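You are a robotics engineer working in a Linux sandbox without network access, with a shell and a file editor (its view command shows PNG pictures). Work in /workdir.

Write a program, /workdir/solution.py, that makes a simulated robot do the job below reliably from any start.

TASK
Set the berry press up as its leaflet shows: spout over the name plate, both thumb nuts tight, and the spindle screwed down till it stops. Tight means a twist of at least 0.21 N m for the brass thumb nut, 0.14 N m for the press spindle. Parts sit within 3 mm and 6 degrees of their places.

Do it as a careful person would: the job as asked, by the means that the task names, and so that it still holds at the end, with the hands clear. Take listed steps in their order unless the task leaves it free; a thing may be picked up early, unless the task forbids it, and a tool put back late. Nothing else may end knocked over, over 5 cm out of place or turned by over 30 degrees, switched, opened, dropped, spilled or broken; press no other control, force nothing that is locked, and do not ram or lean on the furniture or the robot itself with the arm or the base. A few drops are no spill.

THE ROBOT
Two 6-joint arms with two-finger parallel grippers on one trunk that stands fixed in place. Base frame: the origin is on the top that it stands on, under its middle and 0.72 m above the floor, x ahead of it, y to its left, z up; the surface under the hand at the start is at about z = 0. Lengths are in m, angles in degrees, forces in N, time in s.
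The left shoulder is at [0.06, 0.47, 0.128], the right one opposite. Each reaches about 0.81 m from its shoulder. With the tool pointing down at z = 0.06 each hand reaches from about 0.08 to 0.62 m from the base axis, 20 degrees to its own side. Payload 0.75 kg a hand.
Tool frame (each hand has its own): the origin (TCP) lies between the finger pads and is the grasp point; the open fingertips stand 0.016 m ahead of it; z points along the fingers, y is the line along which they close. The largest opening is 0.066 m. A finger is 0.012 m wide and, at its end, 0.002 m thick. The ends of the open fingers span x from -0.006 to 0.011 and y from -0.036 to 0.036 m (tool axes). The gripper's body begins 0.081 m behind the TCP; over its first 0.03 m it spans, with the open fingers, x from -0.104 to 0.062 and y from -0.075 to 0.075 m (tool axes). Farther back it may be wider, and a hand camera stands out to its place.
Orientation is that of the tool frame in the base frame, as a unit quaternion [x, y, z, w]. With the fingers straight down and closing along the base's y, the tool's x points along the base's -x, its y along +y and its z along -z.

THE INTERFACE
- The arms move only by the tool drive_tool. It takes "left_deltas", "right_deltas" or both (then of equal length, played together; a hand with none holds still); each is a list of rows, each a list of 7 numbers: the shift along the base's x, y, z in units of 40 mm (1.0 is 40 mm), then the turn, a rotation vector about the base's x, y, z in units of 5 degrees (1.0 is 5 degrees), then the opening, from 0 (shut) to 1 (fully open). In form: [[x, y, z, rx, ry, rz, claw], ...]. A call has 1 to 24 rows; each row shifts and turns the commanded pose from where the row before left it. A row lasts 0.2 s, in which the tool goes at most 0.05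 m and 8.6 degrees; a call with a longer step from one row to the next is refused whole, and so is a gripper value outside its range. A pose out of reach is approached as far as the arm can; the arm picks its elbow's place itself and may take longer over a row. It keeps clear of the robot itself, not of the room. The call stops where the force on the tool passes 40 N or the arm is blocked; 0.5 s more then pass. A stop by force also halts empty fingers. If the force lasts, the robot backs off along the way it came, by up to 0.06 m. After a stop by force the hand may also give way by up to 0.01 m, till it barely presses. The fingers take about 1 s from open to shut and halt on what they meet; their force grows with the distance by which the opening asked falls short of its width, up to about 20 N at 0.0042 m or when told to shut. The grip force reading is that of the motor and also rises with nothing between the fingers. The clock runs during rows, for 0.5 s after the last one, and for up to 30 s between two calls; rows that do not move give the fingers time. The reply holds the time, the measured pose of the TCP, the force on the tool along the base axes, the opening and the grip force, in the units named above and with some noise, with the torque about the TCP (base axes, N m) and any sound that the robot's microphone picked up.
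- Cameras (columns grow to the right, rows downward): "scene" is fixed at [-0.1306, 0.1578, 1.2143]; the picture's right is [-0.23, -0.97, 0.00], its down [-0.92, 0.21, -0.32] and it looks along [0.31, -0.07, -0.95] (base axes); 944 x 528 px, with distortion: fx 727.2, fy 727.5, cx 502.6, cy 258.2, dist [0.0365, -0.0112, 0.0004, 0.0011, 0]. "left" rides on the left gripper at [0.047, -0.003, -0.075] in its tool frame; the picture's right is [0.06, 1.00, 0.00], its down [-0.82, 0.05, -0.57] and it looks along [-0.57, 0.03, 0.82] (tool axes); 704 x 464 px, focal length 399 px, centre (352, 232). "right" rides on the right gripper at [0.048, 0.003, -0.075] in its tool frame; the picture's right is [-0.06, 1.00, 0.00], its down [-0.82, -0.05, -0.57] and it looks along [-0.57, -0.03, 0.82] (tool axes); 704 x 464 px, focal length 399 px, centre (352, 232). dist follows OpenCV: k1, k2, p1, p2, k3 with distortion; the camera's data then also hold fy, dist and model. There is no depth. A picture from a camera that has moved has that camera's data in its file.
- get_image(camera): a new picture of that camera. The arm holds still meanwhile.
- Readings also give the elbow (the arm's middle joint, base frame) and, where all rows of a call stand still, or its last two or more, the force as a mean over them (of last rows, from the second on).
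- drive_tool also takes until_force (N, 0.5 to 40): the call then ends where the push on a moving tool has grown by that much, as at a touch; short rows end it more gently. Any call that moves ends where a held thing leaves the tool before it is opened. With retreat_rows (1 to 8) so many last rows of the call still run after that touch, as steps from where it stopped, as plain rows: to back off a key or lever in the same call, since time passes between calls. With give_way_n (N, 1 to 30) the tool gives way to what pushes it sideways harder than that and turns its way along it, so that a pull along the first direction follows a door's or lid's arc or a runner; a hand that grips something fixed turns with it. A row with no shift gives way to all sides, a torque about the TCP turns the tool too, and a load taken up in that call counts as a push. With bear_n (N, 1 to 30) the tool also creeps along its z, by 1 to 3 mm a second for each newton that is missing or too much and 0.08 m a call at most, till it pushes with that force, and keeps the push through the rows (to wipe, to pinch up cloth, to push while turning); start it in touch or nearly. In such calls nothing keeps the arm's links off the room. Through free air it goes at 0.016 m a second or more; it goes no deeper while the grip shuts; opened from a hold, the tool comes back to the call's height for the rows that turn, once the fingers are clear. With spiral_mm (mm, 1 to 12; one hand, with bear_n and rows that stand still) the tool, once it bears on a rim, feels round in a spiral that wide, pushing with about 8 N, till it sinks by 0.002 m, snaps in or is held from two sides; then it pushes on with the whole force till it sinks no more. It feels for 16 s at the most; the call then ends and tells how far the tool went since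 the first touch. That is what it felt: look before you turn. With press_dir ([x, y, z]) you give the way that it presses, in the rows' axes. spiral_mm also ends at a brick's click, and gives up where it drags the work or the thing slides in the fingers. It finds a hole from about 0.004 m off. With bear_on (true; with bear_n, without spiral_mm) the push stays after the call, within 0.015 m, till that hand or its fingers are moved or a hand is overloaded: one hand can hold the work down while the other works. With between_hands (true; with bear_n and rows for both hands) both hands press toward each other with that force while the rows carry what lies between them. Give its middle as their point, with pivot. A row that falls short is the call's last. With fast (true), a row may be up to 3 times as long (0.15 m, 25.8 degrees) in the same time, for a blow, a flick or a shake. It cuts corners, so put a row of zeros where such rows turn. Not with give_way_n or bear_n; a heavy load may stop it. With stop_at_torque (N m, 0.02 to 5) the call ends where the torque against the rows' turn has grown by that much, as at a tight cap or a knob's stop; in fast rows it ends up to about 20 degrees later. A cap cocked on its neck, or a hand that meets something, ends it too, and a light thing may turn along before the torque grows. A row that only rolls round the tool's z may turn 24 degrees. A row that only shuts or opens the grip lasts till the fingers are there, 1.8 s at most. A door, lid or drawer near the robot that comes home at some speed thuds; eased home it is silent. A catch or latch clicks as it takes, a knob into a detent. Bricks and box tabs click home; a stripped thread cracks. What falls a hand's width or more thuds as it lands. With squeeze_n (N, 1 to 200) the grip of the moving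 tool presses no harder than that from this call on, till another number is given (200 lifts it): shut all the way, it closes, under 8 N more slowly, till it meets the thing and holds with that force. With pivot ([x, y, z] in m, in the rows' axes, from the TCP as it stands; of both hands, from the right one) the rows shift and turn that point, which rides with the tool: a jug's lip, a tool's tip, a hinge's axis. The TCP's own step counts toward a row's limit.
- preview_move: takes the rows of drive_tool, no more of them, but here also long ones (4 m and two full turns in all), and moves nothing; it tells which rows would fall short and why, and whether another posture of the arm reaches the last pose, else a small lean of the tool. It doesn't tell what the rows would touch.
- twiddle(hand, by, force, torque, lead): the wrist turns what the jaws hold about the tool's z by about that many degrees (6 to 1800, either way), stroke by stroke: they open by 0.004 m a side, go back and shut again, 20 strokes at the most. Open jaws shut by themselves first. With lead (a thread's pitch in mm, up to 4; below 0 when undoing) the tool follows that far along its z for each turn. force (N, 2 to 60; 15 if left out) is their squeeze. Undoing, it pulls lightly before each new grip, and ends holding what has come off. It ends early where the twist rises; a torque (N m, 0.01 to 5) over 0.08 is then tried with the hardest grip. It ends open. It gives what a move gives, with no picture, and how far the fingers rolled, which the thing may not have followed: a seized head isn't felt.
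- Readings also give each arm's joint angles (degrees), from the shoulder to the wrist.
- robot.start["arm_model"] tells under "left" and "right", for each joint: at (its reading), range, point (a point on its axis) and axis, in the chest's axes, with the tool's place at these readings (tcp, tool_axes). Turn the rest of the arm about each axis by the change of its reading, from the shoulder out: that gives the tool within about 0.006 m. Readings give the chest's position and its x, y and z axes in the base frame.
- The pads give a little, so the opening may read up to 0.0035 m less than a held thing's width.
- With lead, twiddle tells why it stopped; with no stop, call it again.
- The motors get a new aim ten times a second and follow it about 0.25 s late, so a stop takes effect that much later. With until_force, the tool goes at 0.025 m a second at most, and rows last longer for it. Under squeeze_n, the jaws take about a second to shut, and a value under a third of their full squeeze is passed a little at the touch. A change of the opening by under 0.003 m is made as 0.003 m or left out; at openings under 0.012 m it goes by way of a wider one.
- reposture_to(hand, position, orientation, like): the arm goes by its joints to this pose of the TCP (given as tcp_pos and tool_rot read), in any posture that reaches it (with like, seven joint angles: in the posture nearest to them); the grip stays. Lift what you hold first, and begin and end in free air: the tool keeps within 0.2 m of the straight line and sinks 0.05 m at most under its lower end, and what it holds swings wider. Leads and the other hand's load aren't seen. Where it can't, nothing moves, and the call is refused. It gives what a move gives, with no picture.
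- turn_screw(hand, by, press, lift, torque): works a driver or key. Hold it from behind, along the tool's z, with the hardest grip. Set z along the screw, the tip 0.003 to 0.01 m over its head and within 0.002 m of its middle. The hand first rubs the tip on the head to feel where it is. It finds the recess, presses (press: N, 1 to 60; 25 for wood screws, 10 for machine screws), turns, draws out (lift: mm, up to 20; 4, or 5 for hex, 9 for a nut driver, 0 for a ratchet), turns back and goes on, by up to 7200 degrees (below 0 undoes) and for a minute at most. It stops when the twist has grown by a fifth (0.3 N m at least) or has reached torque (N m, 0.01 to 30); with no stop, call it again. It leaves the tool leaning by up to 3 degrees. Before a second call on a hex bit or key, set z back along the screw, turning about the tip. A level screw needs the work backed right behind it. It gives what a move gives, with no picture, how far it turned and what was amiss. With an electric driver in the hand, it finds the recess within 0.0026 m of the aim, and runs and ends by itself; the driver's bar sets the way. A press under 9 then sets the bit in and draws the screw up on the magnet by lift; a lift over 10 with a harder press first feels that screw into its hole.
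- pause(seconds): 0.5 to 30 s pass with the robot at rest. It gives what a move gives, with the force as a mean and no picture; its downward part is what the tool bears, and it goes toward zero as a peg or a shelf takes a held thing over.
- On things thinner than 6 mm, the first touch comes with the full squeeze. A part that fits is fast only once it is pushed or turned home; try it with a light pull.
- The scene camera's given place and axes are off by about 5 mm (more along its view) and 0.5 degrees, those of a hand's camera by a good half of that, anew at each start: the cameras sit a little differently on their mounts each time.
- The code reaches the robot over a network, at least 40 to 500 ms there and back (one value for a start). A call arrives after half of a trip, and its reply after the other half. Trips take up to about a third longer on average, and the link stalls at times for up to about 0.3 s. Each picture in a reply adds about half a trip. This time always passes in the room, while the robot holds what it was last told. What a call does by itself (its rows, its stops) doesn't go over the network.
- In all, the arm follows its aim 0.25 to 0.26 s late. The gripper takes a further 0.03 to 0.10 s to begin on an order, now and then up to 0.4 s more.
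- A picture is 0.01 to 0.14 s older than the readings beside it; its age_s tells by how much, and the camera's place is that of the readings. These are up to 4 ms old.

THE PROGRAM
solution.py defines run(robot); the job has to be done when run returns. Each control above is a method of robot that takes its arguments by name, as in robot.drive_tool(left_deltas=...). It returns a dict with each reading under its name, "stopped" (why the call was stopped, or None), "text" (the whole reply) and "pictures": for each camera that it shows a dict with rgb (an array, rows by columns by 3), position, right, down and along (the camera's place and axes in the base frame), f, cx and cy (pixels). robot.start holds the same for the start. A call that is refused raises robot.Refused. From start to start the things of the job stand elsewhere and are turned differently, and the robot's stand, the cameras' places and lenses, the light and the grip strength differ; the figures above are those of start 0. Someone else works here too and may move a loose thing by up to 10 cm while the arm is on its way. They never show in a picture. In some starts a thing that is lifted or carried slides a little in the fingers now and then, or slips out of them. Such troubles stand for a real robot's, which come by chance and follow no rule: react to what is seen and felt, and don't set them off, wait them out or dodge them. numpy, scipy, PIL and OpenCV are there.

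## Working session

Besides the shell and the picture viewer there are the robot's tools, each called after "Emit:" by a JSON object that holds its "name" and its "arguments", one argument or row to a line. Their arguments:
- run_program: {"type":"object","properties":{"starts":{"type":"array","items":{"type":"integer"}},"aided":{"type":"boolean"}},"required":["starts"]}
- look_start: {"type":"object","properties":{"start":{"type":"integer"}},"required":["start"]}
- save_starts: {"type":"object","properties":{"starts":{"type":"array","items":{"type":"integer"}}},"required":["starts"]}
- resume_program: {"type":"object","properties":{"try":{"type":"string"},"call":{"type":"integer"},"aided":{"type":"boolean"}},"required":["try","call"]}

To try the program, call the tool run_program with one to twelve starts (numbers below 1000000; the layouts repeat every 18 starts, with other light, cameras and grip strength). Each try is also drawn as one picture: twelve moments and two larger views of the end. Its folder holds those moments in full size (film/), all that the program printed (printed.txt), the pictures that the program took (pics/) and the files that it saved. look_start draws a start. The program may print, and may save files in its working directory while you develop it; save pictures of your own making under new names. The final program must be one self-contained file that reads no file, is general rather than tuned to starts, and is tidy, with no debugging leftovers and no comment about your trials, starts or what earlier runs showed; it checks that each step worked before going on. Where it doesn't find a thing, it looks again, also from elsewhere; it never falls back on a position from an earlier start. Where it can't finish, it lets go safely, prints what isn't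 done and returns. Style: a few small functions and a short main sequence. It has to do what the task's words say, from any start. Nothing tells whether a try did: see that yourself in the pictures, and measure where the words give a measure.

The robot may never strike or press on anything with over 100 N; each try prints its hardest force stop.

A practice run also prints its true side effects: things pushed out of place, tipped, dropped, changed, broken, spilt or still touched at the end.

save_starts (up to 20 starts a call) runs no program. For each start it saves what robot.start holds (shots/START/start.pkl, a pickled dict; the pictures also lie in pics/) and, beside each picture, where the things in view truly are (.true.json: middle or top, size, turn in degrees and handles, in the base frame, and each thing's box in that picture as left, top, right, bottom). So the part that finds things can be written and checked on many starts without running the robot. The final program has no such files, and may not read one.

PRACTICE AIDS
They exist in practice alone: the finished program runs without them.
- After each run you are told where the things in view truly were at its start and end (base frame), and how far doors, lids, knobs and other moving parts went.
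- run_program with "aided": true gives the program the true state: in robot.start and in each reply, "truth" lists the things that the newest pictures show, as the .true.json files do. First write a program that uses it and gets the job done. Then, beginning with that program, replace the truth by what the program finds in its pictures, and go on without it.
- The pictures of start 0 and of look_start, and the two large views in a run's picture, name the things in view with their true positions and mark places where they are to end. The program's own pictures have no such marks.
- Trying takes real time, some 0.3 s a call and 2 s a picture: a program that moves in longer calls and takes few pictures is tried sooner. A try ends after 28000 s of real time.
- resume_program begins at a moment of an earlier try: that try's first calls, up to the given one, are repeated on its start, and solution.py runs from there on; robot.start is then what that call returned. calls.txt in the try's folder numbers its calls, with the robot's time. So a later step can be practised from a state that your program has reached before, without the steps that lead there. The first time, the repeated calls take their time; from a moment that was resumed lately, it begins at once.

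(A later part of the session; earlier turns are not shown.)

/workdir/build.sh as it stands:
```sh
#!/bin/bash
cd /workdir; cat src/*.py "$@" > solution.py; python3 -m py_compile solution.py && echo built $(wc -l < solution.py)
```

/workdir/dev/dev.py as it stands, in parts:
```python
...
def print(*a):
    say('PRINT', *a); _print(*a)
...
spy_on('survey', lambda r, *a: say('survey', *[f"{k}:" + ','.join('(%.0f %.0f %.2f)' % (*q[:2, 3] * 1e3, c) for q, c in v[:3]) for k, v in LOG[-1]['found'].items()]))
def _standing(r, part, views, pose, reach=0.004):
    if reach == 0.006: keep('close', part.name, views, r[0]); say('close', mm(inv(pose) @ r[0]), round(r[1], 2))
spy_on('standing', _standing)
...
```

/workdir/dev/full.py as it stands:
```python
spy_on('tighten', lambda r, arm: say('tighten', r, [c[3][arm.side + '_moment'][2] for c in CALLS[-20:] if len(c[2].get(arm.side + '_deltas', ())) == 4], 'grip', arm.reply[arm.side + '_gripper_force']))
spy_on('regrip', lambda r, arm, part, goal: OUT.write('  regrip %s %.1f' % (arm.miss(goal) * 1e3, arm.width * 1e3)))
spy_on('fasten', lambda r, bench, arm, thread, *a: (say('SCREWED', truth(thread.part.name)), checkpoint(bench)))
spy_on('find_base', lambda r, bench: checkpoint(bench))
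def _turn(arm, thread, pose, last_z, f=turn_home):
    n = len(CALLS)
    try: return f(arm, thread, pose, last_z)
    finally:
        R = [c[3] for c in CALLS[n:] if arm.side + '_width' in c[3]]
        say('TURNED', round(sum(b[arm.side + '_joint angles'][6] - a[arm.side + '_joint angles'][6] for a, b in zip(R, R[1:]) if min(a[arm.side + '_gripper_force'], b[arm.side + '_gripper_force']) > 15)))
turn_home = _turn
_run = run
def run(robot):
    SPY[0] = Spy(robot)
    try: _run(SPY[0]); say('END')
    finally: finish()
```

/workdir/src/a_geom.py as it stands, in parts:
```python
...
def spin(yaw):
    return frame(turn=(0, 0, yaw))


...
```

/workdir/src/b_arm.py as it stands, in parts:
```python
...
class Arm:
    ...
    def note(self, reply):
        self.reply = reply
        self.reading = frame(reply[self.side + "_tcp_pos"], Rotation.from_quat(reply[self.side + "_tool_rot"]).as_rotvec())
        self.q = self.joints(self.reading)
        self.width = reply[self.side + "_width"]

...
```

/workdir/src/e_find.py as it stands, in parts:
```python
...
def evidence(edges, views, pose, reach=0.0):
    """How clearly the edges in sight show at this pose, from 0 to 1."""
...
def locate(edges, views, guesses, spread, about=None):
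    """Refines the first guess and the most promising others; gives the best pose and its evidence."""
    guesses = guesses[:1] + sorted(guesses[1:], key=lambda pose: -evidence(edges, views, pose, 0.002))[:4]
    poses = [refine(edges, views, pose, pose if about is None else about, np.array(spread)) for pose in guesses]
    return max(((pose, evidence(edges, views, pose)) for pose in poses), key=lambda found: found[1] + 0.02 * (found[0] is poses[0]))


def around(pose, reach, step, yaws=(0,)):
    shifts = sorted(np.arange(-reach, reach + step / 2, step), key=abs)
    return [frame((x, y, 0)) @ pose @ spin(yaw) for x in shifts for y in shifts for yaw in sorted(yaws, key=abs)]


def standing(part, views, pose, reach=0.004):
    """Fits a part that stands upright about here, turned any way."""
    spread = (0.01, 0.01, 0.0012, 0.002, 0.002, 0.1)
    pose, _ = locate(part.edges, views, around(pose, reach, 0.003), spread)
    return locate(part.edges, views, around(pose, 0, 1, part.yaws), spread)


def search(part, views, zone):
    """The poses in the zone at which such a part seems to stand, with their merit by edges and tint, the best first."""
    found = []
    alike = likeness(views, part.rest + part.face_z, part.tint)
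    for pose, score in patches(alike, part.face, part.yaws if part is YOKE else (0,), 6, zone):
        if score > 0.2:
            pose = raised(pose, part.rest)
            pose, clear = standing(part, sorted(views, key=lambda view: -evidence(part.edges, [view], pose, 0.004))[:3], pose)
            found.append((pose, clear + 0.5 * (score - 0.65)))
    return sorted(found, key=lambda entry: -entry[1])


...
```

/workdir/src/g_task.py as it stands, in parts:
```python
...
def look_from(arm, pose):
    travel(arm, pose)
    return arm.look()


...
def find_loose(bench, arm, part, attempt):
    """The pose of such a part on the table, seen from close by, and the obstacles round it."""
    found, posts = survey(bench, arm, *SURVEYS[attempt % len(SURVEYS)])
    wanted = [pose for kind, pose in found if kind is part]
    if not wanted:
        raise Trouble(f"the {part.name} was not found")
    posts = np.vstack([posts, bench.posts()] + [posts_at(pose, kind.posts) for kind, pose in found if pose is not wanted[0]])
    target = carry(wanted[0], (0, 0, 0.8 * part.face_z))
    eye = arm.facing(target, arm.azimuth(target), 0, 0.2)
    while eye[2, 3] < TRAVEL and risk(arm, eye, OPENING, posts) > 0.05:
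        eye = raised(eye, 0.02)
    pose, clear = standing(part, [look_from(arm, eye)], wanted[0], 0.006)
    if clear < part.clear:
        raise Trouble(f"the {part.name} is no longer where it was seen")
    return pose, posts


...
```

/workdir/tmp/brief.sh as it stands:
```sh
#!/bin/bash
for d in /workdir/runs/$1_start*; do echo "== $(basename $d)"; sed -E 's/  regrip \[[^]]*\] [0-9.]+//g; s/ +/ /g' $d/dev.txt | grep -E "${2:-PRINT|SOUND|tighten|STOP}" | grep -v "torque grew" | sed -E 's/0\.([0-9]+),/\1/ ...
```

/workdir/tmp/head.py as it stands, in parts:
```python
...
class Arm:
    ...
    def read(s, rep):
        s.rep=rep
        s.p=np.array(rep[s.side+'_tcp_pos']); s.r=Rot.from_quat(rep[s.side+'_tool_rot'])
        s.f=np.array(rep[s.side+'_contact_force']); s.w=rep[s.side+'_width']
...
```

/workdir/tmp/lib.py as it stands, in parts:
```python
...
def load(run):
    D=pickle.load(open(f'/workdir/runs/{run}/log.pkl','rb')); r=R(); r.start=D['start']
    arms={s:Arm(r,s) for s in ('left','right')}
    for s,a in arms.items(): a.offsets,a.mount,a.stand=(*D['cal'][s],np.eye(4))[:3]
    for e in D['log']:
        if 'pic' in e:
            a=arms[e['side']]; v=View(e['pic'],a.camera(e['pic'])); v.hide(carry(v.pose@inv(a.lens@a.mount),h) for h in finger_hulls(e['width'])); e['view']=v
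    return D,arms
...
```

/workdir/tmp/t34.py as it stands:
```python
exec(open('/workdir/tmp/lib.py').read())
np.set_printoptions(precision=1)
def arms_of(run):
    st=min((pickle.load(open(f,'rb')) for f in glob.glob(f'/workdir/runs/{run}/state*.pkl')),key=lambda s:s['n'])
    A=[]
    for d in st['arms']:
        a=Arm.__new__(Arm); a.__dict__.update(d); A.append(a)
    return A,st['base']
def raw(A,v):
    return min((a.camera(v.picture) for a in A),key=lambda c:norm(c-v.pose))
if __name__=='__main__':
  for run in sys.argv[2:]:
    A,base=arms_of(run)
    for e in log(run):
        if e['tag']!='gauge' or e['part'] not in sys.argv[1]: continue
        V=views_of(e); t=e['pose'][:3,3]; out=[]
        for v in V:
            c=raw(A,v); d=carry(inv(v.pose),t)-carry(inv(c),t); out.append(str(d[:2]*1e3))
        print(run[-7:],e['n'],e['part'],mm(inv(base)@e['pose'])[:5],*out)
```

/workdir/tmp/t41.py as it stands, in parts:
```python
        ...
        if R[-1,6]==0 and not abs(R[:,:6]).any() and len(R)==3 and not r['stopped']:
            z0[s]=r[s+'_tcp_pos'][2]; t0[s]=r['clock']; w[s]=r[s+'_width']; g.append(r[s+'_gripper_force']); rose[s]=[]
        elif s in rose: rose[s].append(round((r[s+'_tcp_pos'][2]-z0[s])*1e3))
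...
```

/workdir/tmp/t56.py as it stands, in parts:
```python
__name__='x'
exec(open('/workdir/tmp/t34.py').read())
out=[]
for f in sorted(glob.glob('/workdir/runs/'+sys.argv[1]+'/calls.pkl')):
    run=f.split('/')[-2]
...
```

View /workdir/tmp/m.png

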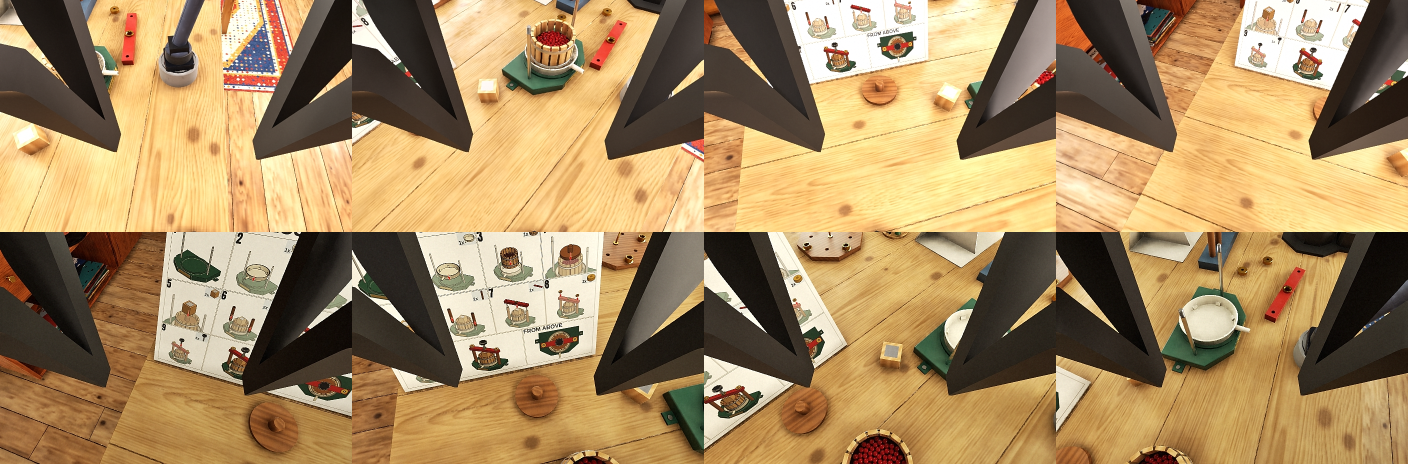

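```bash
cd /workdir && python3 - <<'E'
def sub(f,a,b):
    s=open(f).read(); assert s.count(a)==1,(f,a); open(f,'w').write(s.replace(a,b))
sub('src/e_find.py','''def standing(part, views, pose, reach=0.004):
    """Fits a part that stands upright about here, turned any way."""
    spread = (0.01, 0.01, 0.0012, 0.002, 0.002, 0.1)
    pose, _ = locate(part.edges, views, around(pose, reach, 0.003), spread)
''','''def standing(part, views, pose):
    """Fits a part that stands upright about here, turned any way."""
    spread = (0.01, 0.01, 0.0012, 0.002, 0.002, 0.1)
    pose, _ = locate(part.edges, views, around(pose, 0.009, 0.003), spread)
''')
sub('src/g_task.py','wanted[0], 0.006)','wanted[0])')
sub('dev/dev.py','''def _standing(r, part, views, pose, reach=0.004):
    if reach == 0.006:''','''def _standing(r, part, views, pose):
    if len(views) == 1:''')
E
time (for p in pan drum plate block column yoke nut spindle; do echo $p; done | OMP_NUM_THREADS=1 OPENBLAS_NUM_THREADS=1 timeout 575 xargs -P 2 -n 1 python3 tmp/t48.py)
```

```text
drum 0.5 32 good [0.58 0.68 0.86 0.87] bad [0. 0. 0. 0.] margin [0.58 0.68 0.86 0.87]
plate 0.5 33 good [0.74 0.74 0.79 0.8 ] bad [0.65 0.65 0.66 0.66] margin [0.11 0.18 0.19 0.22]
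pan 0.65 32 good [0.94 0.94 0.94 0.95] bad [0.57 0.6  0.6  0.64] margin [0.33 0.36 0.37 0.41]
block 0.58 31 good [0.68 0.71 0.8  0.83] bad [0.58 0.6  0.62 0.63] margin [0.13 0.13 0.22 0.25]
yoke 0.6 31 good [1.02 1.04 1.04 1.05] bad [0.53 0.54 0.54 0.55] margin [0.53 0.54 0.54 0.55]
column 040_start68 459 [0.71 0.53]
column 0.68 63 good [0.71 0.78 0.81 0.83] bad [0.75 0.76 0.79 0.8 ] margin [0.09 0.14 0.14 0.15]
spindle 0.57 30 good [0.84 0.85 0.85 0.86] bad [0.26 0.27 0.31 0.31] margin [0.61 0.64 0.64 0.7 ]
nut 0.64 65 good [0.93 0.95 0.95 0.97] bad [0.7  0.71 0.72 0.73] margin [0.26 0.31 0.31 0.32]
real	4m11.812s
user	7m40.724s
sys	0m6.337s
```

```bash
cd /workdir && python3 - <<'E'
def sub(f,a,b):
    s=open(f).read(); assert s.count(a)==1,(f,a); open(f,'w').write(s.replace(a,b))
sub('src/e_find.py','''def standing(part, views, pose):
    """Fits a part that stands upright about here, turned any way."""''','''def standing(part, views, pose, reach):
    """Fits a part that stands upright within this reach of a pose, turned any way."""''')
sub('src/e_find.py','around(pose, 0.009, 0.003), spread)','around(pose, reach, 0.003), spread)')
sub('src/e_find.py','''            pose, clear = standing(part, sorted(views, key=lambda view: -evidence(part.edges, [view], pose, 0.004))[:3], pose)
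''','''            best_views = sorted(views, key=lambda view: -evidence(part.edges, [view], pose, 0.004))[:3]
            pose, clear = standing(part, best_views, pose, 0.003 + part.face[:, 0].max() / 7)
''')
sub('src/g_task.py','[look_from(arm, eye)], wanted[0])','[look_from(arm, eye)], wanted[0], 0.006)')
sub('dev/dev.py','def _standing(r, part, views, pose):','def _standing(r, part, views, pose, reach):')
E
(for p in drum plate block column; do echo $p; done | OMP_NUM_THREADS=1 OPENBLAS_NUM_THREADS=1 timeout 575 xargs -P 2 -n 1 python3 tmp/t48.py); ./build.sh dev/dev.py dev/full.py; cp -r src src_055
```

```text
drum 0.5 32 good [0.58 0.69 0.86 0.87] bad [0. 0. 0. 0.] margin [0.58 0.69 0.86 0.87]
plate 0.5 33 good [0.74 0.74 0.79 0.8 ] bad [0.65 0.65 0.66 0.66] margin [0.11 0.18 0.19 0.22]
block 0.58 31 good [0.63 0.69 0.8  0.83] bad [0.55 0.56 0.56 0.62] margin [0.11 0.23 0.25 0.3 ]
column 040_start68 459 [0.71 0.52]
column 0.68 63 good [0.71 0.78 0.79 0.81] bad [0.74 0.75 0.76 0.8 ] margin [0.09 0.14 0.15 0.16]
built 1388
```

```bash
cd /workdir && python3 - <<'E'
def sub(f,a,b):
    s=open(f).read(); assert s.count(a)==1,(f,a); open(f,'w').write(s.replace(a,b))
sub('src/e_find.py','''    pose, _ = locate(part.edges, views, around(pose, reach, 0.003), spread)
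    return locate(part.edges, views, around(pose, 0, 1, part.yaws), spread)
''','''    shifted, _ = locate(part.edges, views, around(pose, reach, 0.003), spread)
    return locate(part.edges, views, [at @ spin(yaw) for at in (shifted, pose) for yaw in part.yaws], spread)
''')
E
(for p in block pan drum plate yoke spindle column nut; do echo $p; done | OMP_NUM_THREADS=1 OPENBLAS_NUM_THREADS=1 timeout 575 xargs -P 2 -n 1 python3 tmp/t48.py); ./build.sh dev/dev.py dev/full.py; cp src/* src_055/
```

```text
block 0.58 31 good [0.63 0.8  0.83 0.84] bad [0.56 0.56 0.57 0.62] margin [0.11 0.23 0.27 0.3 ]
drum 0.5 32 good [0.58 0.69 0.86 0.87] bad [0. 0. 0. 0.] margin [0.58 0.69 0.86 0.87]
plate 0.5 33 good [0.74 0.74 0.79 0.8 ] bad [0.65 0.65 0.66 0.66] margin [0.11 0.18 0.19 0.22]
pan 0.65 32 good [0.94 0.94 0.94 0.95] bad [0.57 0.6  0.6  0.63] margin [0.35 0.36 0.37 0.39]
yoke 0.6 31 good [1.02 1.04 1.04 1.05] bad [0.53 0.54 0.54 0.55] margin [0.53 0.54 0.54 0.55]
spindle 0.57 30 good [0.84 0.84 0.85 0.86] bad [0.26 0.26 0.27 0.31] margin [0.64 0.64 0.68 0.7 ]
column 040_start68 459 [0.71 0.52]
column 0.68 63 good [0.71 0.78 0.79 0.81] bad [0.74 0.75 0.76 0.8 ] margin [0.09 0.14 0.15 0.16]
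nut 0.64 65 good [0.93 0.95 0.97 0.97] bad [0.7  0.71 0.72 0.73] margin [0.31 0.31 0.34 0.34]
built 1388
```

Emit:
{"name": "run_program", "arguments": {
  "starts": [64,65,67,69,70,71,72,73,74,75,76,77]
}}

```text
start 64: the program ran to its end; ended at 1834 s after 1167 calls; force stops 0; side effects: none; picture: runs/055_start64/film.png
truly, at the start (base frame, m): juice pan middle [0.177, 0.225, 0.013], turned -115.0 degrees; slatted press drum middle [0.231, 0.439, 0.038], turned -70.0 degrees; pressing plate middle [0.355, 0.37, 0.018], turned -96.0 degrees; pressure block middle [0.439, 0.102, 0.02], turned -60.0 degrees; red yoke middle [0.1, -0.119, 0.012], turned -76.0 degrees; oak column middle [0.287, -0.228, 0.082], turned -88.0 degrees; oak column middle [0.289, -0.288, 0.082], turned -88.0 degrees; press spindle middle [0.292, -0.373, 0.047], turned -88.0 degrees; brass thumb nut middle [0.346, -0.138, 0.008], turned -115.0 degrees; brass thumb nut middle [0.128, -0.282, 0.008], turned -88.0 degrees; spindle holder middle [0.29, -0.303, 0.023], turned -88.0 degrees; carousel leaflet middle [0.441, -0.452, 0.133], turned 79.0 degrees
truly, at the end (base frame, m): juice pan middle [0.236, 0.015, 0.037], turned -102.0 degrees; slatted press drum middle [0.253, 0.011, 0.066], turned -121.0 degrees; pressing plate middle [0.252, 0.012, 0.096], turned -135.0 degrees; pressure block middle [0.252, 0.012, 0.11], turned -101.0 degrees; red yoke middle [0.253, 0.01, 0.148], turned -101.0 degrees; oak column middle [0.269, 0.097, 0.08], turned -21.0 degrees; oak column middle [0.236, -0.076, 0.08], turned -6.0 degrees; press spindle middle [0.253, 0.01, 0.174], turned 90.0 degrees; brass thumb nut middle [0.236, -0.076, 0.162], turned -73.0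 degrees; brass thumb nut middle [0.269, 0.097, 0.162], turned 25.0 degrees; spindle holder middle [0.29, -0.303, 0.023], turned -88.0 degrees; carousel leaflet middle [0.441, -0.452, 0.133], turned 79.0 degrees
Trying again: the block is no longer where it was seen.

start 65: the program ran to its end; ended at 582 s after 342 calls; force stops 0; side effects: none; picture: runs/055_start65/film.png
truly, at the start (base frame, m): juice pan middle [0.192, 0.155, 0.013], turned -97.0 degrees; slatted press drum middle [0.279, 0.376, 0.038], turned -113.0 degrees; pressing plate middle [0.395, 0.247, 0.018], turned -86.0 degrees; pressure block middle [0.36, 0.131, 0.02], turned -112.0 degrees; red yoke middle [0.083, -0.216, 0.012], turned -80.0 degrees; oak column middle [0.305, -0.301, 0.082], turned -110.0 degrees; oak column middle [0.284, -0.358, 0.082], turned -110.0 degrees; press spindle middle [0.255, -0.438, 0.047], turned -110.0 degrees; brass thumb nut middle [0.208, -0.27, 0.008], turned -65.0 degrees; brass thumb nut middle [0.184, -0.335, 0.008], turned -72.0 degrees; spindle holder middle [0.279, -0.372, 0.023], turned -110.0 degrees; press leaflet middle [0.619, 0.306, 0.133], turned -101.0 degrees; carousel leaflet middle [0.435, -0.514, 0.133], turned 79.0 degrees; sheep turntable middle [0.654, -0.334, 0.084], turned 79.0 degrees
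truly, at the end (base frame, m): juice pan middle [0.238, -0.044, 0.037], turned -102.0 degrees; slatted press drum middle [0.254, -0.048, 0.066], turned 163.0 degrees; pressing plate middle [0.254, -0.048, 0.096], turned -107.0 degrees; pressure block middle [0.468, 0.152, 0.021], turned -12.0 degrees; red yoke middle [0.083, -0.216, 0.012], turned -80.0 degrees; oak column middle [0.305, -0.301, 0.082], turned -110.0 degrees; oak column middle [0.284, -0.358, 0.082], turned -110.0 degrees; press spindle middle [0.255, -0.438, 0.047], turned -110.0 degrees; brass thumb nut middle [0.208, -0.27, 0.008], turned -65.0 degrees; brass thumb nut middle [0.184, -0.335, 0.008], turned -72.0 degrees; spindle holder middle [0.279, -0.372, 0.023], turned -110.0 degrees; carousel leaflet middle [0.435, -0.514, 0.133], turned 79.0 degrees
Trying again: the block slipped out of the fingers.
Trying again: the block was not found.
Trying again: the block was not found.
Trying again: the block is no longer where it was seen.
Trying again: the block was not found.
Trying again: the block was not found.
Stopped: the block could not be set.
Not set: block, column, column, yoke, nut, nut, spindle
Not tight: nut, nut, spindle

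start 67: the program ran to its end; ended at 2004 s after 1267 calls; force stops 0; side effects: none; picture: runs/055_start67/film.png
truly, at the start (base frame, m): juice pan middle [0.258, 0.221, 0.013], turned -75.0 degrees; slatted press drum middle [0.276, 0.453, 0.038], turned -97.0 degrees; pressing plate middle [0.413, 0.379, 0.018], turned -117.0 degrees; pressure block middle [0.407, 0.13, 0.02], turned -95.0 degrees; red yoke middle [0.153, -0.245, 0.012], turned -110.0 degrees; oak column middle [0.337, -0.246, 0.082], turned -96.0 degrees; oak column middle [0.33, -0.306, 0.082], turned -96.0 degrees; press spindle middle [0.321, -0.39, 0.047], turned -96.0 degrees; brass thumb nut middle [0.207, -0.107, 0.008], turned -104.0 degrees; brass thumb nut middle [0.244, -0.263, 0.008], turned -127.0 degrees; spindle holder middle [0.328, -0.321, 0.023], turned -96.0 degrees; carousel leaflet middle [0.488, -0.427, 0.133], turned 84.0 degrees
truly, at the end (base frame, m): juice pan middle [0.249, 0.023, 0.037], turned -97.0 degrees; slatted press drum middle [0.265, 0.02, 0.066], turned -166.0 degrees; pressing plate middle [0.265, 0.021, 0.096], turned -155.0 degrees; pressure block middle [0.265, 0.021, 0.11], turned -97.0 degrees; red yoke middle [0.266, 0.021, 0.148], turned -97.0 degrees; oak column middle [0.276, 0.109, 0.08], turned -17.0 degrees; oak column middle [0.256, -0.067, 0.08], turned -59.0 degrees; press spindle middle [0.266, 0.021, 0.174], turned -67.0 degrees; brass thumb nut middle [0.256, -0.066, 0.162], turned -87.0 degrees; brass thumb nut middle [0.276, 0.108, 0.162], turned -131.0 degrees; spindle holder middle [0.327, -0.322, 0.023], turned -96.0 degrees
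Trying again: the nut is not under the hand.
Trying again: the nut slipped out of the fingers.
Trying again: the nut slipped out of the fingers.
Trying again: the right arm was stopped: stopped in row 1 (right hand): the held thing left the tool; the commanded pose is now the measured one.
Trying again: the right arm was stopped: stopped in row 4 (right hand): the held thing left the tool; the commanded pose is now the measured one.
Trying again: the right arm was stopped: stopped in row 8 (right hand): the held thing left the tool; the commanded pose is now the measured one.

start 69: the program ran to its end; ended at 1509 s after 947 calls; force stops 0; side effects: none; picture: runs/055_start69/film.png
truly, at the start (base frame, m): juice pan middle [0.125, 0.211, 0.013], turned -128.0 degrees; slatted press drum middle [0.277, 0.366, 0.038], turned -110.0 degrees; pressing plate middle [0.377, 0.256, 0.018], turned -105.0 degrees; pressure block middle [0.396, 0.085, 0.02], turned -89.0 degrees; red yoke middle [0.006, -0.25, 0.012], turned -108.0 degrees; oak column middle [0.26, -0.241, 0.082], turned -116.0 degrees; oak column middle [0.234, -0.295, 0.082], turned -116.0 degrees; press spindle middle [0.197, -0.371, 0.047], turned -116.0 degrees; brass thumb nut middle [0.142, -0.176, 0.008], turned -66.0 degrees; brass thumb nut middle [0.113, -0.291, 0.008], turned -105.0 degrees; spindle holder middle [0.227, -0.308, 0.023], turned -116.0 degrees; carousel leaflet middle [0.362, -0.494, 0.133], turned 77.0 degrees; sheep turntable middle [0.585, -0.318, 0.084], turned 77.0 degrees; green cross middle [0.55, -0.474, 0.006], turned 122.0 degrees; press leaflet middle [0.563, 0.322, 0.133], turned -103.0 degrees
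truly, at the end (base frame, m): juice pan middle [0.173, -0.021, 0.037], turned -104.0 degrees; slatted press drum middle [0.19, -0.024, 0.066], turned -127.0 degrees; pressing plate middle [0.19, -0.024, 0.096], turned -118.0 degrees; pressure block middle [0.191, -0.025, 0.11], turned -102.0 degrees; red yoke middle [0.189, -0.025, 0.148], turned -103.0 degrees; oak column middle [0.209, 0.061, 0.08], turned -43.0 degrees; oak column middle [0.17, -0.111, 0.08], turned -83.0 degrees; press spindle middle [0.189, -0.025, 0.174], turned -110.0 degrees; brass thumb nut middle [0.17, -0.11, 0.162], turned -35.0 degrees; brass thumb nut middle [0.209, 0.061, 0.162], turned -106.0 degrees; spindle holder middle [0.227, -0.308, 0.023], turned -116.0 degrees; carousel leaflet middle [0.362, -0.494, 0.133], turned 77.0 degrees

start 70: the program ran to its end; ended at 1558 s after 966 calls; force stops 0; side effects: none; picture: runs/055_start70/film.png
truly, at the start (base frame, m): juice pan middle [0.151, 0.215, 0.013], turned -130.0 degrees; slatted press drum middle [0.299, 0.382, 0.038], turned -85.0 degrees; pressing plate middle [0.406, 0.25, 0.018], turned -100.0 degrees; pressure block middle [0.403, 0.166, 0.02], turned -101.0 degrees; red yoke middle [0.062, -0.202, 0.012], turned -86.0 degrees; oak column middle [0.301, -0.254, 0.082], turned -103.0 degrees; oak column middle [0.288, -0.313, 0.082], turned -103.0 degrees; press spindle middle [0.269, -0.396, 0.047], turned -103.0 degrees; brass thumb nut middle [0.211, -0.21, 0.008], turned -85.0 degrees; brass thumb nut middle [0.16, -0.219, 0.008], turned -96.0 degrees; spindle holder middle [0.284, -0.327, 0.023], turned -103.0 degrees; carousel leaflet middle [0.442, -0.491, 0.133], turned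 82.0 degrees; press leaflet middle [0.58, 0.338, 0.133], turned -98.0 degrees
truly, at the end (base frame, m): juice pan middle [0.217, -0.033, 0.037], turned -99.0 degrees; slatted press drum middle [0.234, -0.036, 0.066], turned -149.0 degrees; pressing plate middle [0.234, -0.036, 0.096], turned -105.0 degrees; pressure block middle [0.235, -0.037, 0.11], turned -98.0 degrees; red yoke middle [0.234, -0.037, 0.148], turned -98.0 degrees; oak column middle [0.247, 0.05, 0.08], turned -68.0 degrees; oak column middle [0.222, -0.123, 0.08], turned -2.0 degrees; press spindle middle [0.234, -0.037, 0.174], turned -114.0 degrees; brass thumb nut middle [0.221, -0.123, 0.162], turned -56.0 degrees; brass thumb nut middle [0.247, 0.051, 0.162], turned -26.0 degrees; spindle holder middle [0.284, -0.328, 0.023], turned -103.0 degrees; carousel leaflet middle [0.442, -0.491, 0.133], turned 82.0 degrees
Trying again: the drum is no longer where it was seen.

start 71: the program ran to its end; ended at 1503 s after 961 calls; force stops 0; side effects: none; picture: runs/055_start71/film.png
truly, at the start (base frame, m): juice pan middle [0.219, 0.176, 0.013], turned -87.0 degrees; slatted press drum middle [0.213, 0.399, 0.038], turned -94.0 degrees; pressing plate middle [0.364, 0.321, 0.018], turned -116.0 degrees; pressure block middle [0.367, 0.072, 0.02], turned -120.0 degrees; red yoke middle [0.061, -0.185, 0.012], turned -128.0 degrees; oak column middle [0.315, -0.28, 0.082], turned -88.0 degrees; oak column middle [0.317, -0.34, 0.082], turned -88.0 degrees; press spindle middle [0.321, -0.425, 0.047], turned -88.0 degrees; brass thumb nut middle [0.326, -0.185, 0.008], turned -122.0 degrees; brass thumb nut middle [0.208, -0.259, 0.008], turned -106.0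 degrees; carousel leaflet middle [0.496, -0.456, 0.133], turned 86.0 degrees; spindle holder middle [0.318, -0.355, 0.023], turned -88.0 degrees; green cross middle [0.679, -0.409, 0.006], turned 131.0 degrees
truly, at the end (base frame, m): juice pan middle [0.24, -0.015, 0.037], turned -95.0 degrees; slatted press drum middle [0.257, -0.018, 0.066], turned -145.0 degrees; pressing plate middle [0.257, -0.018, 0.096], turned -135.0 degrees; pressure block middle [0.257, -0.018, 0.11], turned 176.0 degrees; red yoke middle [0.255, -0.019, 0.148], turned -94.0 degrees; oak column middle [0.262, 0.07, 0.08], turned -30.0 degrees; oak column middle [0.249, -0.105, 0.08], turned -1.0 degrees; press spindle middle [0.255, -0.019, 0.174], turned -46.0 degrees; brass thumb nut middle [0.262, 0.07, 0.162], turned -156.0 degrees; brass thumb nut middle [0.25, -0.106, 0.162], turned -66.0 degrees; spindle holder middle [0.318, -0.355, 0.023], turned -88.0 degrees

start 72: the program ran to its end; ended at 1831 s after 940 calls; force stops 0; side effects: none; picture: runs/055_start72/film.png
truly, at the start (base frame, m): juice pan middle [0.17, 0.199, 0.013], turned -102.0 degrees; slatted press drum middle [0.213, 0.406, 0.038], turned -96.0 degrees; pressing plate middle [0.386, 0.297, 0.018], turned -108.0 degrees; pressure block middle [0.355, 0.16, 0.02], turned -90.0 degrees; red yoke middle [0.181, -0.3, 0.012], turned -96.0 degrees; oak column middle [0.325, -0.305, 0.082], turned -99.0 degrees; oak column middle [0.316, -0.365, 0.082], turned -99.0 degrees; press spindle middle [0.303, -0.449, 0.047], turned -99.0 degrees; brass thumb nut middle [0.274, -0.213, 0.008], turned -94.0 degrees; brass thumb nut middle [0.369, -0.23, 0.008], turned -120.0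 degrees; carousel leaflet middle [0.485, -0.46, 0.133], turned 85.0 degrees; spindle holder middle [0.314, -0.38, 0.023], turned -99.0 degrees; press leaflet middle [0.572, 0.376, 0.133], turned -95.0 degrees
truly, at the end (base frame, m): juice pan middle [0.233, -0.016, 0.037], turned -96.0 degrees; slatted press drum middle [0.25, -0.019, 0.066], turned -145.0 degrees; pressing plate middle [0.25, -0.018, 0.096], turned -129.0 degrees; pressure block middle [0.25, -0.017, 0.11], turned -5.0 degrees; red yoke middle [0.25, -0.019, 0.148], turned -95.0 degrees; oak column middle [0.242, -0.107, 0.08], turned -61.0 degrees; oak column middle [0.256, 0.069, 0.08], turned -104.0 degrees; press spindle middle [0.25, -0.019, 0.174], turned -58.0 degrees; brass thumb nut middle [0.257, 0.069, 0.162], turned -143.0 degrees; brass thumb nut middle [0.242, -0.106, 0.162], turned -125.0 degrees; spindle holder middle [0.313, -0.38, 0.023], turned -99.0 degrees
Trying again: the nut is not under the hand.

start 73: the program ran to its end; ended at 1589 s after 991 calls; force stops 0; side effects: none; picture: runs/055_start73/film.png
truly, at the start (base frame, m): juice pan middle [0.144, 0.212, 0.013], turned -98.0 degrees; slatted press drum middle [0.252, 0.371, 0.038], turned -83.0 degrees; pressing plate middle [0.357, 0.347, 0.018], turned -117.0 degrees; pressure block middle [0.385, 0.245, 0.02], turned -47.0 degrees; red yoke middle [0.182, -0.282, 0.012], turned -66.0 degrees; oak column middle [0.406, -0.228, 0.082], turned -91.0 degrees; oak column middle [0.404, -0.288, 0.082], turned -91.0 degrees; press spindle middle [0.403, -0.373, 0.047], turned -91.0 degrees; brass thumb nut middle [0.393, -0.126, 0.008], turned -78.0 degrees; brass thumb nut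 middle [0.309, -0.164, 0.008], turned -92.0 degrees; spindle holder middle [0.404, -0.303, 0.023], turned -91.0 degrees
truly, at the end (base frame, m): juice pan middle [0.25, 0.013, 0.037], turned -83.0 degrees; slatted press drum middle [0.267, 0.014, 0.066], turned -157.0 degrees; pressing plate middle [0.266, 0.013, 0.096], turned -126.0 degrees; pressure block middle [0.266, 0.012, 0.11], turned -83.0 degrees; red yoke middle [0.266, 0.014, 0.148], turned -83.0 degrees; oak column middle [0.277, -0.074, 0.08], turned -54.0 degrees; oak column middle [0.256, 0.101, 0.08], turned -112.0 degrees; press spindle middle [0.266, 0.014, 0.174], turned -83.0 degrees; brass thumb nut middle [0.277, -0.073, 0.162], turned -89.0 degrees; brass thumb nut middle [0.256, 0.101, 0.162], turned -118.0 degrees; spindle holder middle [0.404, -0.303, 0.023], turned -91.0 degrees

start 74: the program ran to its end; ended at 1668 s after 1003 calls; force stops 0; side effects: none; picture: runs/055_start74/film.png
truly, at the start (base frame, m): juice pan middle [0.177, 0.124, 0.013], turned -126.0 degrees; slatted press drum middle [0.301, 0.391, 0.038], turned -73.0 degrees; pressing plate middle [0.444, 0.274, 0.018], turned -105.0 degrees; pressure block middle [0.413, 0.131, 0.02], turned -51.0 degrees; red yoke middle [0.113, -0.181, 0.012], turned -118.0 degrees; oak column middle [0.32, -0.255, 0.082], turned -97.0 degrees; oak column middle [0.313, -0.315, 0.082], turned -97.0 degrees; press spindle middle [0.303, -0.399, 0.047], turned -97.0 degrees; brass thumb nut middle [0.214, -0.256, 0.008], turned -72.0 degrees; brass thumb nut middle [0.174, -0.354, 0.008], turned -91.0 degrees; spindle holder middle [0.311, -0.33, 0.023], turned -97.0 degrees; press leaflet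 middle [0.615, 0.313, 0.133], turned -100.0 degrees; carousel leaflet middle [0.463, -0.487, 0.133], turned 80.0 degrees
truly, at the end (base frame, m): juice pan middle [0.253, -0.023, 0.037], turned -102.0 degrees; slatted press drum middle [0.268, -0.028, 0.066], turned -123.0 degrees; pressing plate middle [0.267, -0.027, 0.096], turned -115.0 degrees; pressure block middle [0.268, -0.027, 0.11], turned -10.0 degrees; red yoke middle [0.268, -0.027, 0.148], turned -100.0 degrees; oak column middle [0.283, 0.059, 0.08], turned -48.0 degrees; oak column middle [0.253, -0.113, 0.08], turned -4.0 degrees; press spindle middle [0.268, -0.027, 0.174], turned -56.0 degrees; brass thumb nut middle [0.253, -0.113, 0.162], turned -46.0 degrees; brass thumb nut middle [0.283, 0.06, 0.162], turned 58.0 degrees; spindle holder middle [0.311, -0.33, 0.023], turned -96.0 degrees

start 75: the program ran to its end; ended at 1600 s after 944 calls; force stops 0; side effects: none; picture: runs/055_start75/film.png
truly, at the start (base frame, m): juice pan middle [0.131, 0.238, 0.013], turned -80.0 degrees; slatted press drum middle [0.228, 0.396, 0.038], turned -100.0 degrees; pressing plate middle [0.37, 0.37, 0.018], turned -100.0 degrees; pressure block middle [0.326, 0.144, 0.02], turned -109.0 degrees; red yoke middle [0.119, -0.186, 0.012], turned -95.0 degrees; oak column middle [0.32, -0.279, 0.082], turned -85.0 degrees; oak column middle [0.325, -0.339, 0.082], turned -85.0 degrees; press spindle middle [0.332, -0.424, 0.047], turned -85.0 degrees; brass thumb nut middle [0.266, -0.16, 0.008], turned -116.0 degrees; brass thumb nut middle [0.204, -0.233, 0.008], turned -59.0 degrees; spindle holder middle [0.327, -0.354, 0.023], turned -85.0 degrees; carousel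 leaflet middle [0.489, -0.429, 0.133], turned 88.0 degrees; press leaflet middle [0.533, 0.404, 0.133], turned -92.0 degrees
truly, at the end (base frame, m): juice pan middle [0.219, 0.003, 0.037], turned -94.0 degrees; slatted press drum middle [0.234, 0.0, 0.066], turned -166.0 degrees; pressing plate middle [0.233, 0.0, 0.096], turned -109.0 degrees; pressure block middle [0.233, 0.0, 0.11], turned -3.0 degrees; red yoke middle [0.234, 0.0, 0.148], turned -92.0 degrees; oak column middle [0.238, 0.089, 0.08], turned -27.0 degrees; oak column middle [0.231, -0.087, 0.08], turned 19.0 degrees; press spindle middle [0.234, 0.0, 0.174], turned -62.0 degrees; brass thumb nut middle [0.231, -0.087, 0.162], turned -99.0 degrees; brass thumb nut middle [0.237, 0.089, 0.162], turned -63.0 degrees; spindle holder middle [0.326, -0.354, 0.023], turned -86.0 degrees

start 76: the program ran to its end; ended at 20 s after 9 calls; force stops 0; side effects: none; picture: runs/055_start76/film.png
truly, at the start (base frame, m): juice pan middle [0.14, 0.194, 0.013], turned -85.0 degrees; slatted press drum middle [0.307, 0.401, 0.038], turned -80.0 degrees; pressing plate middle [0.433, 0.289, 0.018], turned -109.0 degrees; pressure block middle [0.333, 0.16, 0.02], turned -61.0 degrees; red yoke middle [0.126, -0.149, 0.012], turned -94.0 degrees; oak column middle [0.298, -0.278, 0.082], turned -101.0 degrees; oak column middle [0.286, -0.337, 0.082], turned -101.0 degrees; press spindle middle [0.27, -0.42, 0.047], turned -101.0 degrees; brass thumb nut middle [0.294, -0.192, 0.008], turned -64.0 degrees; brass thumb nut middle [0.176, -0.289, 0.008], turned -94.0 degrees; spindle holder middle [0.283, -0.351, 0.023], turned -101.0 degrees; carousel leaflet middle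 [0.425, -0.47, 0.133], turned 78.0 degrees; sheep turntable middle [0.645, -0.291, 0.084], turned 78.0 degrees; press leaflet middle [0.605, 0.308, 0.133], turned -102.0 degrees
truly, at the end (base frame, m): juice pan middle [0.14, 0.194, 0.013], turned -85.0 degrees; slatted press drum middle [0.307, 0.401, 0.038], turned -80.0 degrees; pressing plate middle [0.433, 0.289, 0.018], turned -109.0 degrees; pressure block middle [0.333, 0.16, 0.02], turned -61.0 degrees; red yoke middle [0.126, -0.149, 0.012], turned -94.0 degrees; oak column middle [0.298, -0.278, 0.082], turned -101.0 degrees; oak column middle [0.286, -0.337, 0.082], turned -101.0 degrees; press spindle middle [0.27, -0.42, 0.047], turned -101.0 degrees; brass thumb nut middle [0.294, -0.192, 0.008], turned -64.0 degrees; brass thumb nut middle [0.176, -0.289, 0.008], turned -94.0 degrees; spindle holder middle [0.283, -0.351, 0.023], turned -101.0 degrees; carousel leaflet middle [0.425, -0.47, 0.133], turned 78.0 degrees
Stopped: the left arm does not reach that far.
Not set: pan, drum, plate, block, column, column, yoke, nut, nut, spindle
Not tight: nut, nut, spindle

start 77: the program ran to its end; ended at 1675 s after 1011 calls; force stops 0; side effects: none; picture: runs/055_start77/film.png
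truly, at the start (base frame, m): juice pan middle [0.158, 0.201, 0.013], turned -124.0 degrees; slatted press drum middle [0.255, 0.43, 0.038], turned -90.0 degrees; pressing plate middle [0.431, 0.355, 0.018], turned -103.0 degrees; pressure block middle [0.451, 0.158, 0.02], turned -81.0 degrees; red yoke middle [0.116, -0.214, 0.012], turned -91.0 degrees; oak column middle [0.346, -0.251, 0.082], turned -93.0 degrees; oak column middle [0.343, -0.311, 0.082], turned -93.0 degrees; press spindle middle [0.338, -0.396, 0.047], turned -93.0 degrees; brass thumb nut middle [0.257, -0.187, 0.008], turned -114.0 degrees; brass thumb nut middle [0.176, -0.301, 0.008], turned -80.0 degrees; spindle holder middle [0.342, -0.326, 0.023], turned -93.0 degrees; carousel leaflet middle [0.502, -0.428, 0.133], turned 85.0 degrees
truly, at the end (base frame, m): juice pan middle [0.254, 0.017, 0.037], turned -96.0 degrees; slatted press drum middle [0.271, 0.017, 0.066], turned -56.0 degrees; pressing plate middle [0.272, 0.016, 0.096], turned -107.0 degrees; pressure block middle [0.271, 0.016, 0.11], turned -95.0 degrees; red yoke middle [0.271, 0.016, 0.148], turned -95.0 degrees; oak column middle [0.263, -0.071, 0.08], turned 1.0 degrees; oak column middle [0.279, 0.104, 0.08], turned -112.0 degrees; press spindle middle [0.271, 0.016, 0.174], turned -51.0 degrees; brass thumb nut middle [0.263, -0.072, 0.162], turned -72.0 degrees; brass thumb nut middle [0.279, 0.103, 0.162], turned -15.0 degrees; spindle holder middle [0.341, -0.326, 0.023], turned -94.0 degrees
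Trying again: the drum slipped out of the fingers.
```

```bash
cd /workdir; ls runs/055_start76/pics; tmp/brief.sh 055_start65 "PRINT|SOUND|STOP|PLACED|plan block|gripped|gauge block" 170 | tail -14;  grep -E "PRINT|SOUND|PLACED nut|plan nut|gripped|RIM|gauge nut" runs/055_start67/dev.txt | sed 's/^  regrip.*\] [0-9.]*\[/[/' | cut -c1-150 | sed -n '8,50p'
```

```text
000_left.json
000_left.png
000_right.json
000_right.png
000_scene.json
000_scene.png
006_scene.json
006_scene.png
008_left.json
008_left.png
== 055_start65_start*
[567 838s] plan nut 0.94 tilt 30 yaws 7 83
[570 844s] PRINT Trying again: the nut is not under the hand.
[591 876s] plan nut 0.95 tilt 30 yaws 93 83
[600 889s] gripped 0.0286
[610 905s] gauge nut moved [-0.2 -0.2  0.7  0.3 -1.   0.1] at [ -1.4  88.3 190.4   0.9  -0.6  90. ] 0.87
[617 914s] gauge nut moved [ 0.   0.  -0.1 -0.  -0.4 -0.2] at [  1.   88.5 187.9  -0.2   0.1  89.7] 0.85
[629 928s] gauge nut moved [-0.2  0.3 -0.9 -0.3 -0.4 -0.5] at [ -0.3  88.3 158.9   0.5  -0.8  89.7] 0.9
[640 943s] gauge nut moved [ 0.4 -0.  -0.9 -0.2 -0.  -0.7] at [  0.   88.4 159.1  -0.1  -0.1  89.3] 0.88
[642 951s] PLACED nut [  0.   88.4 159.1  -0.1  -0.1  89.3] []
[719 1106s] gauge nut moved [-0.4 -0.4  1.  -1.7  0.4  3.1] at [ -0.4  87.6 152.1  -1.8   0.3   9.9] 0.9
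[735 1139s] plan nut 1.49 tilt 30 yaws 30 53
[742 1150s] gripped 0.0286
[745 1153s] PRINT Trying again: the nut slipped out of the fingers.
[766 1185s] plan nut 1.43 tilt 30 yaws 90 53
[774 1197s] gripped 0.0287
[778 1202s] SOUND ['heard: thud']
[778 1202s] PRINT Trying again: the nut slipped out of the fingers.
[800 1236s] plan nut 0.1 tilt 0 yaws 117 80
[808 1248s] gripped 0.0287
[812 1252s] PRINT Trying again: the right arm was stopped: stopped in row 1 (right hand): the held thing left the tool; the commanded pose is now the 
[833 1283s] plan nut 0.1 tilt 0 yaws 3 80
[840 1294s] gripped 0.0288
[846 1307s] SOUND ['heard: thud']
[846 1307s] PRINT Trying again: the right arm was stopped: stopped in row 4 (right hand): the held thing left the tool; the commanded pose is now the 
[867 1337s] plan nut 0.0 tilt 0 yaws 66 80
[874 1346s] gripped 0.0287
[892 1369s] plan nut 0.15 tilt 43 yaws 170 170
[902 1384s] gripped 0.0286
[906 1390s] SOUND ['heard: thud']
[906 1390s] PRINT Trying again: the right arm was stopped: stopped in row 8 (right hand): the held thing left the tool; the commanded pose is now the 
[928 1424s] plan nut 0.0 tilt 0 yaws 74 80
[938 1437s] gripped 0.0288
[957 1460s] plan nut 0.15 tilt 43 yaws 170 170
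[966 1474s] gripped 0.0287
[985 1502s] RIM [ 121.8 -176.3   13.  -122.    10.7  122. ]
[985 1502s] plan nut 1.72 tilt 47 yaws 170 83
[992 1513s] gripped 0.0286
[1003 1534s] gauge nut moved [-0.5  0.1  0.5  0.3 -2.8  2.1] at [ -0.2 -90.6 193.3   2.4  -2.2  91.8] 0.92
[1010 1542s] gauge nut moved [-0.2 -0.3 -0.1 -0.  -0.  -9.9] at [ -0.4 -87.3 190.2  -0.    0.1  82.1] 0.92
[1021 1556s] gauge nut moved [ 0.8  0.1 -0.1 -0.2 -3.5 -7.5] at [ -0.1 -86.7 159.2   2.9  -3.   84.2] 0.92
[1032 1569s] gauge nut moved [ 0.  -0.3 -0.4 -0.3 -0.9 10.4] at [  0.3 -88.  159.6   0.5  -0.9 100.4] 0.84
[1034 1577s] PLACED nut [  0.3 -88.  159.6   0.5  -0.9 100.4] []
[1111 1736s] gauge nut moved [ 0.8  0.6  1.1  0.4 -1.3 -6.9] at [  0.8 -87.3 152.3   0.4  -1.3  -0.1] 0.8sed: can't read /workdir/runs/055_start65_start*/dev.txt: No such file or directory
```

View /workdir/runs/055_start65/film.png

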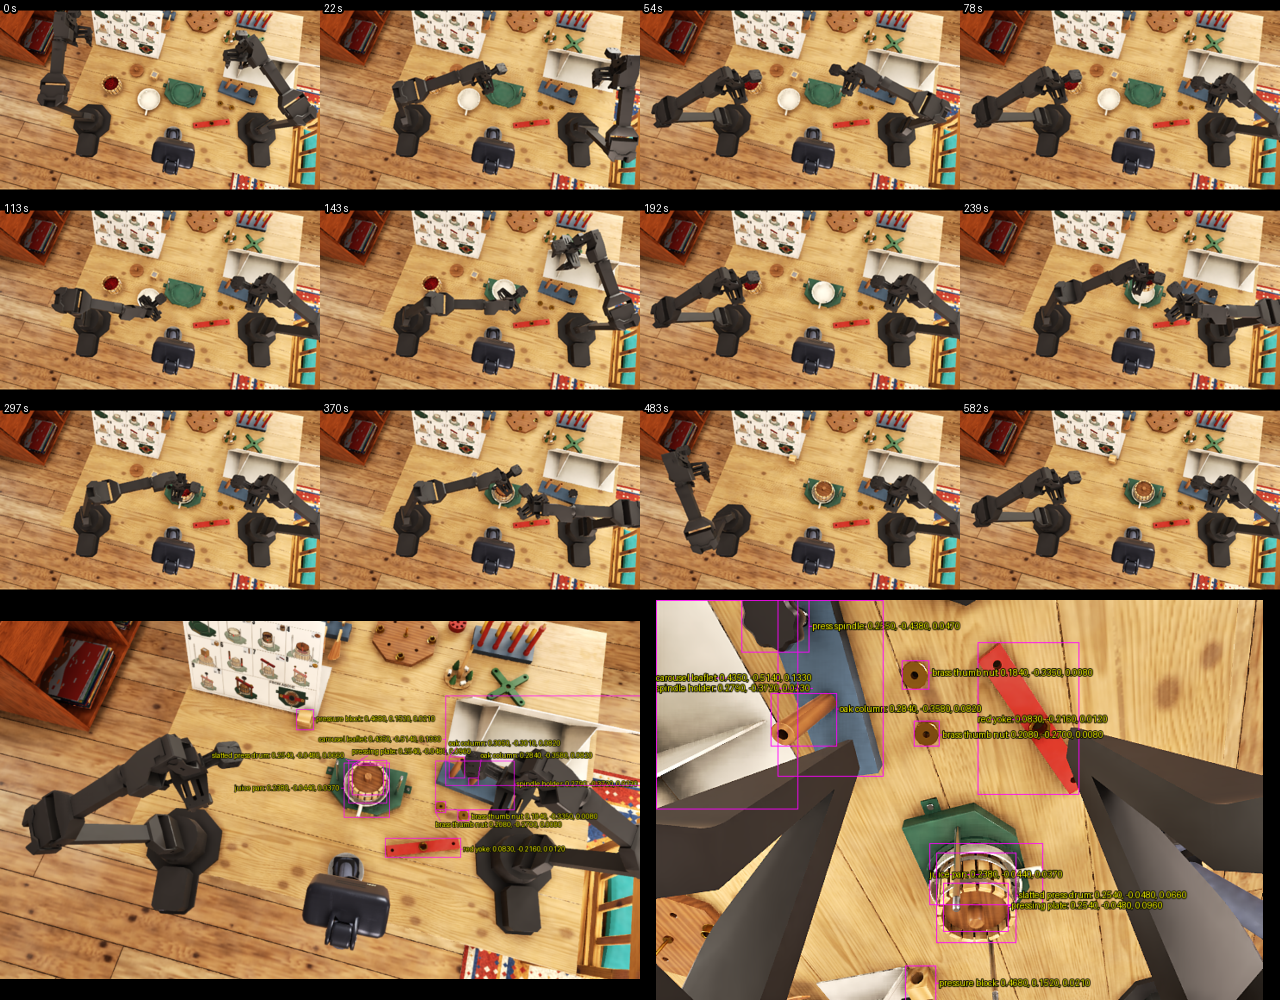

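```bash
cd /workdir && cat > tmp/t58.py <<'E'
__name__='x'
exec(open('/workdir/tmp/t34.py').read())
import re,collections
cnt=collections.Counter(); sl=collections.Counter(); Z=collections.defaultdict(list)
for f in sorted(glob.glob('/workdir/runs/'+sys.argv[1]+'/calls.pkl')):
    run=f.split('/')[-2]
    if run[:3] in ('030','031','034','037','039'): continue
    try: A,B=arms_of(run)
    except Exception as e: continue
    C={c[0]:c for c in pickle.load(open(f,'rb'))}; T=open(f.replace('calls.pkl','dev.txt')).read()
    ev=re.findall(r'\[(\d+) \d+s\] (plan \w+ \S+ tilt \d+|gripped|PRINT[^\n]*|PLACED)',T)
    for i,(n,t) in enumerate(ev):
        if t!='gripped': continue
        part=ev[i-1][1].split()[1]; cnt[part]+=1; n=int(n); kw,r=C[n][2:]; s=[k.split('_')[0] for k in kw if 'deltas' in k][0]; a=A[s=='right']; a.note(r); p=a.pose
        slip=i+1<len(ev) and ('slipped' in ev[i+1][1] or 'left the tool' in ev[i+1][1]); Z[part].append(round(p[2,3]*1e3))
        if slip:
            sl[part]+=1; tr=[]
            for m in range(n+1,int(ev[i+1][0])+1):
                q=C[m][3]
                if s+'_deltas' in C[m][2]: a.note(q); tr.append((round((a.pose-p)[2,3]*1e3),round(norm((a.pose-p)[:2,3])*1e3),round(a.width*1e3)))
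            k=next((j for j,x in enumerate(tr) if x[2]<r[s+'_width']*1e3-3),len(tr)-1)
            print(run,n,part,ev[i-1][1].split()[-1],'z',round(p[2,3]*1e3),'F',r[s+'_gripper_force'],tr[max(k-1,0):k+1])
print(cnt,sl); print({k:np.percentile(v,[0,25,50,75,100]) for k,v in Z.items() if k in('nut','block')})
E
python3 tmp/t58.py '0[345]*'
```

```text
033_start22 58 pan 28 z 23 F 32.9 [(29, 1, 3), (198, 0, 0)]
033_start22 88 pan 37 z 23 F 32.9 [(31, 0, 3), (197, 3, 0)]
033_start24 283 block 15 z 35 F 33.0 [(30, 1, 41), (180, 2, 0)]
036_start28 610 nut 30 z 30 F 32.5 [(168, 409, 28), (167, 409, 0)]
036_start31 675 nut 30 z 17 F 32.6 [(19, 1, 30), (20, 0, 0)]
036_start34 839 spindle 0 z 81 F 29.8 [(30, 1, 46), (128, 0, 0)]
040_start57 58 pan 28 z 21 F 26.4 [(31, 0, 3), (198, 2, 0)]
040_start59 119 drum 15 z 66 F 33.2 [(30, 0, 7), (149, 1, 0)]
040_start59 705 nut 0 z 17 F 32.8 [(30, 1, 28), (198, 1, 0)]
040_start66 548 nut 30 z 19 F 27.6 [(28, 1, 29), (139, 2, 0)]
040_start66 897 nut 0 z 173 F 27.9 [(4, 1, 29), (21, 1, 0)]
052_start1 408 nut 0 z 15 F 30.8 [(197, 366, 29), (35, 365, 0)]
054_start1 409 nut 0 z 15 F 31.3 [(17, 2, 29), (18, 2, 0)]
055_start65 257 block 25 z 29 F 29.7 [(30, 1, 41), (197, 2, 13)]
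055_start67 742 nut 30 z 17 F 33.3 [(17, 1, 30), (17, 2, 0)]
055_start67 774 nut 30 z 19 F 32.9 [(30, 1, 29), (197, 3, 0)]
055_start67 808 nut 0 z 14 F 33.3 [(31, 1, 30), (32, 1, 0)]
055_start67 840 nut 0 z 16 F 33.0 [(197, 93, 29), (126, 94, 0)]
055_start67 902 nut 43 z 18 F 33.0 [(30, 0, 29), (193, 3, 0)]
055_start77 121 drum 15 z 66 F 27.6 [(198, 1, 7), (198, 283, 0)]
Counter({'nut': 124, 'column': 88, 'pan': 49, 'drum': 47, 'block': 47, 'plate': 46, 'yoke': 42, 'spindle': 41}) Counter({'nut': 12, 'pan': 3, 'block': 2, 'drum': 2, 'spindle': 1})
{'block': array([ 28.,  30.,  31.,  33., 124.]), 'nut': array([ 12.,  16.,  18.,  19., 176.])}
```

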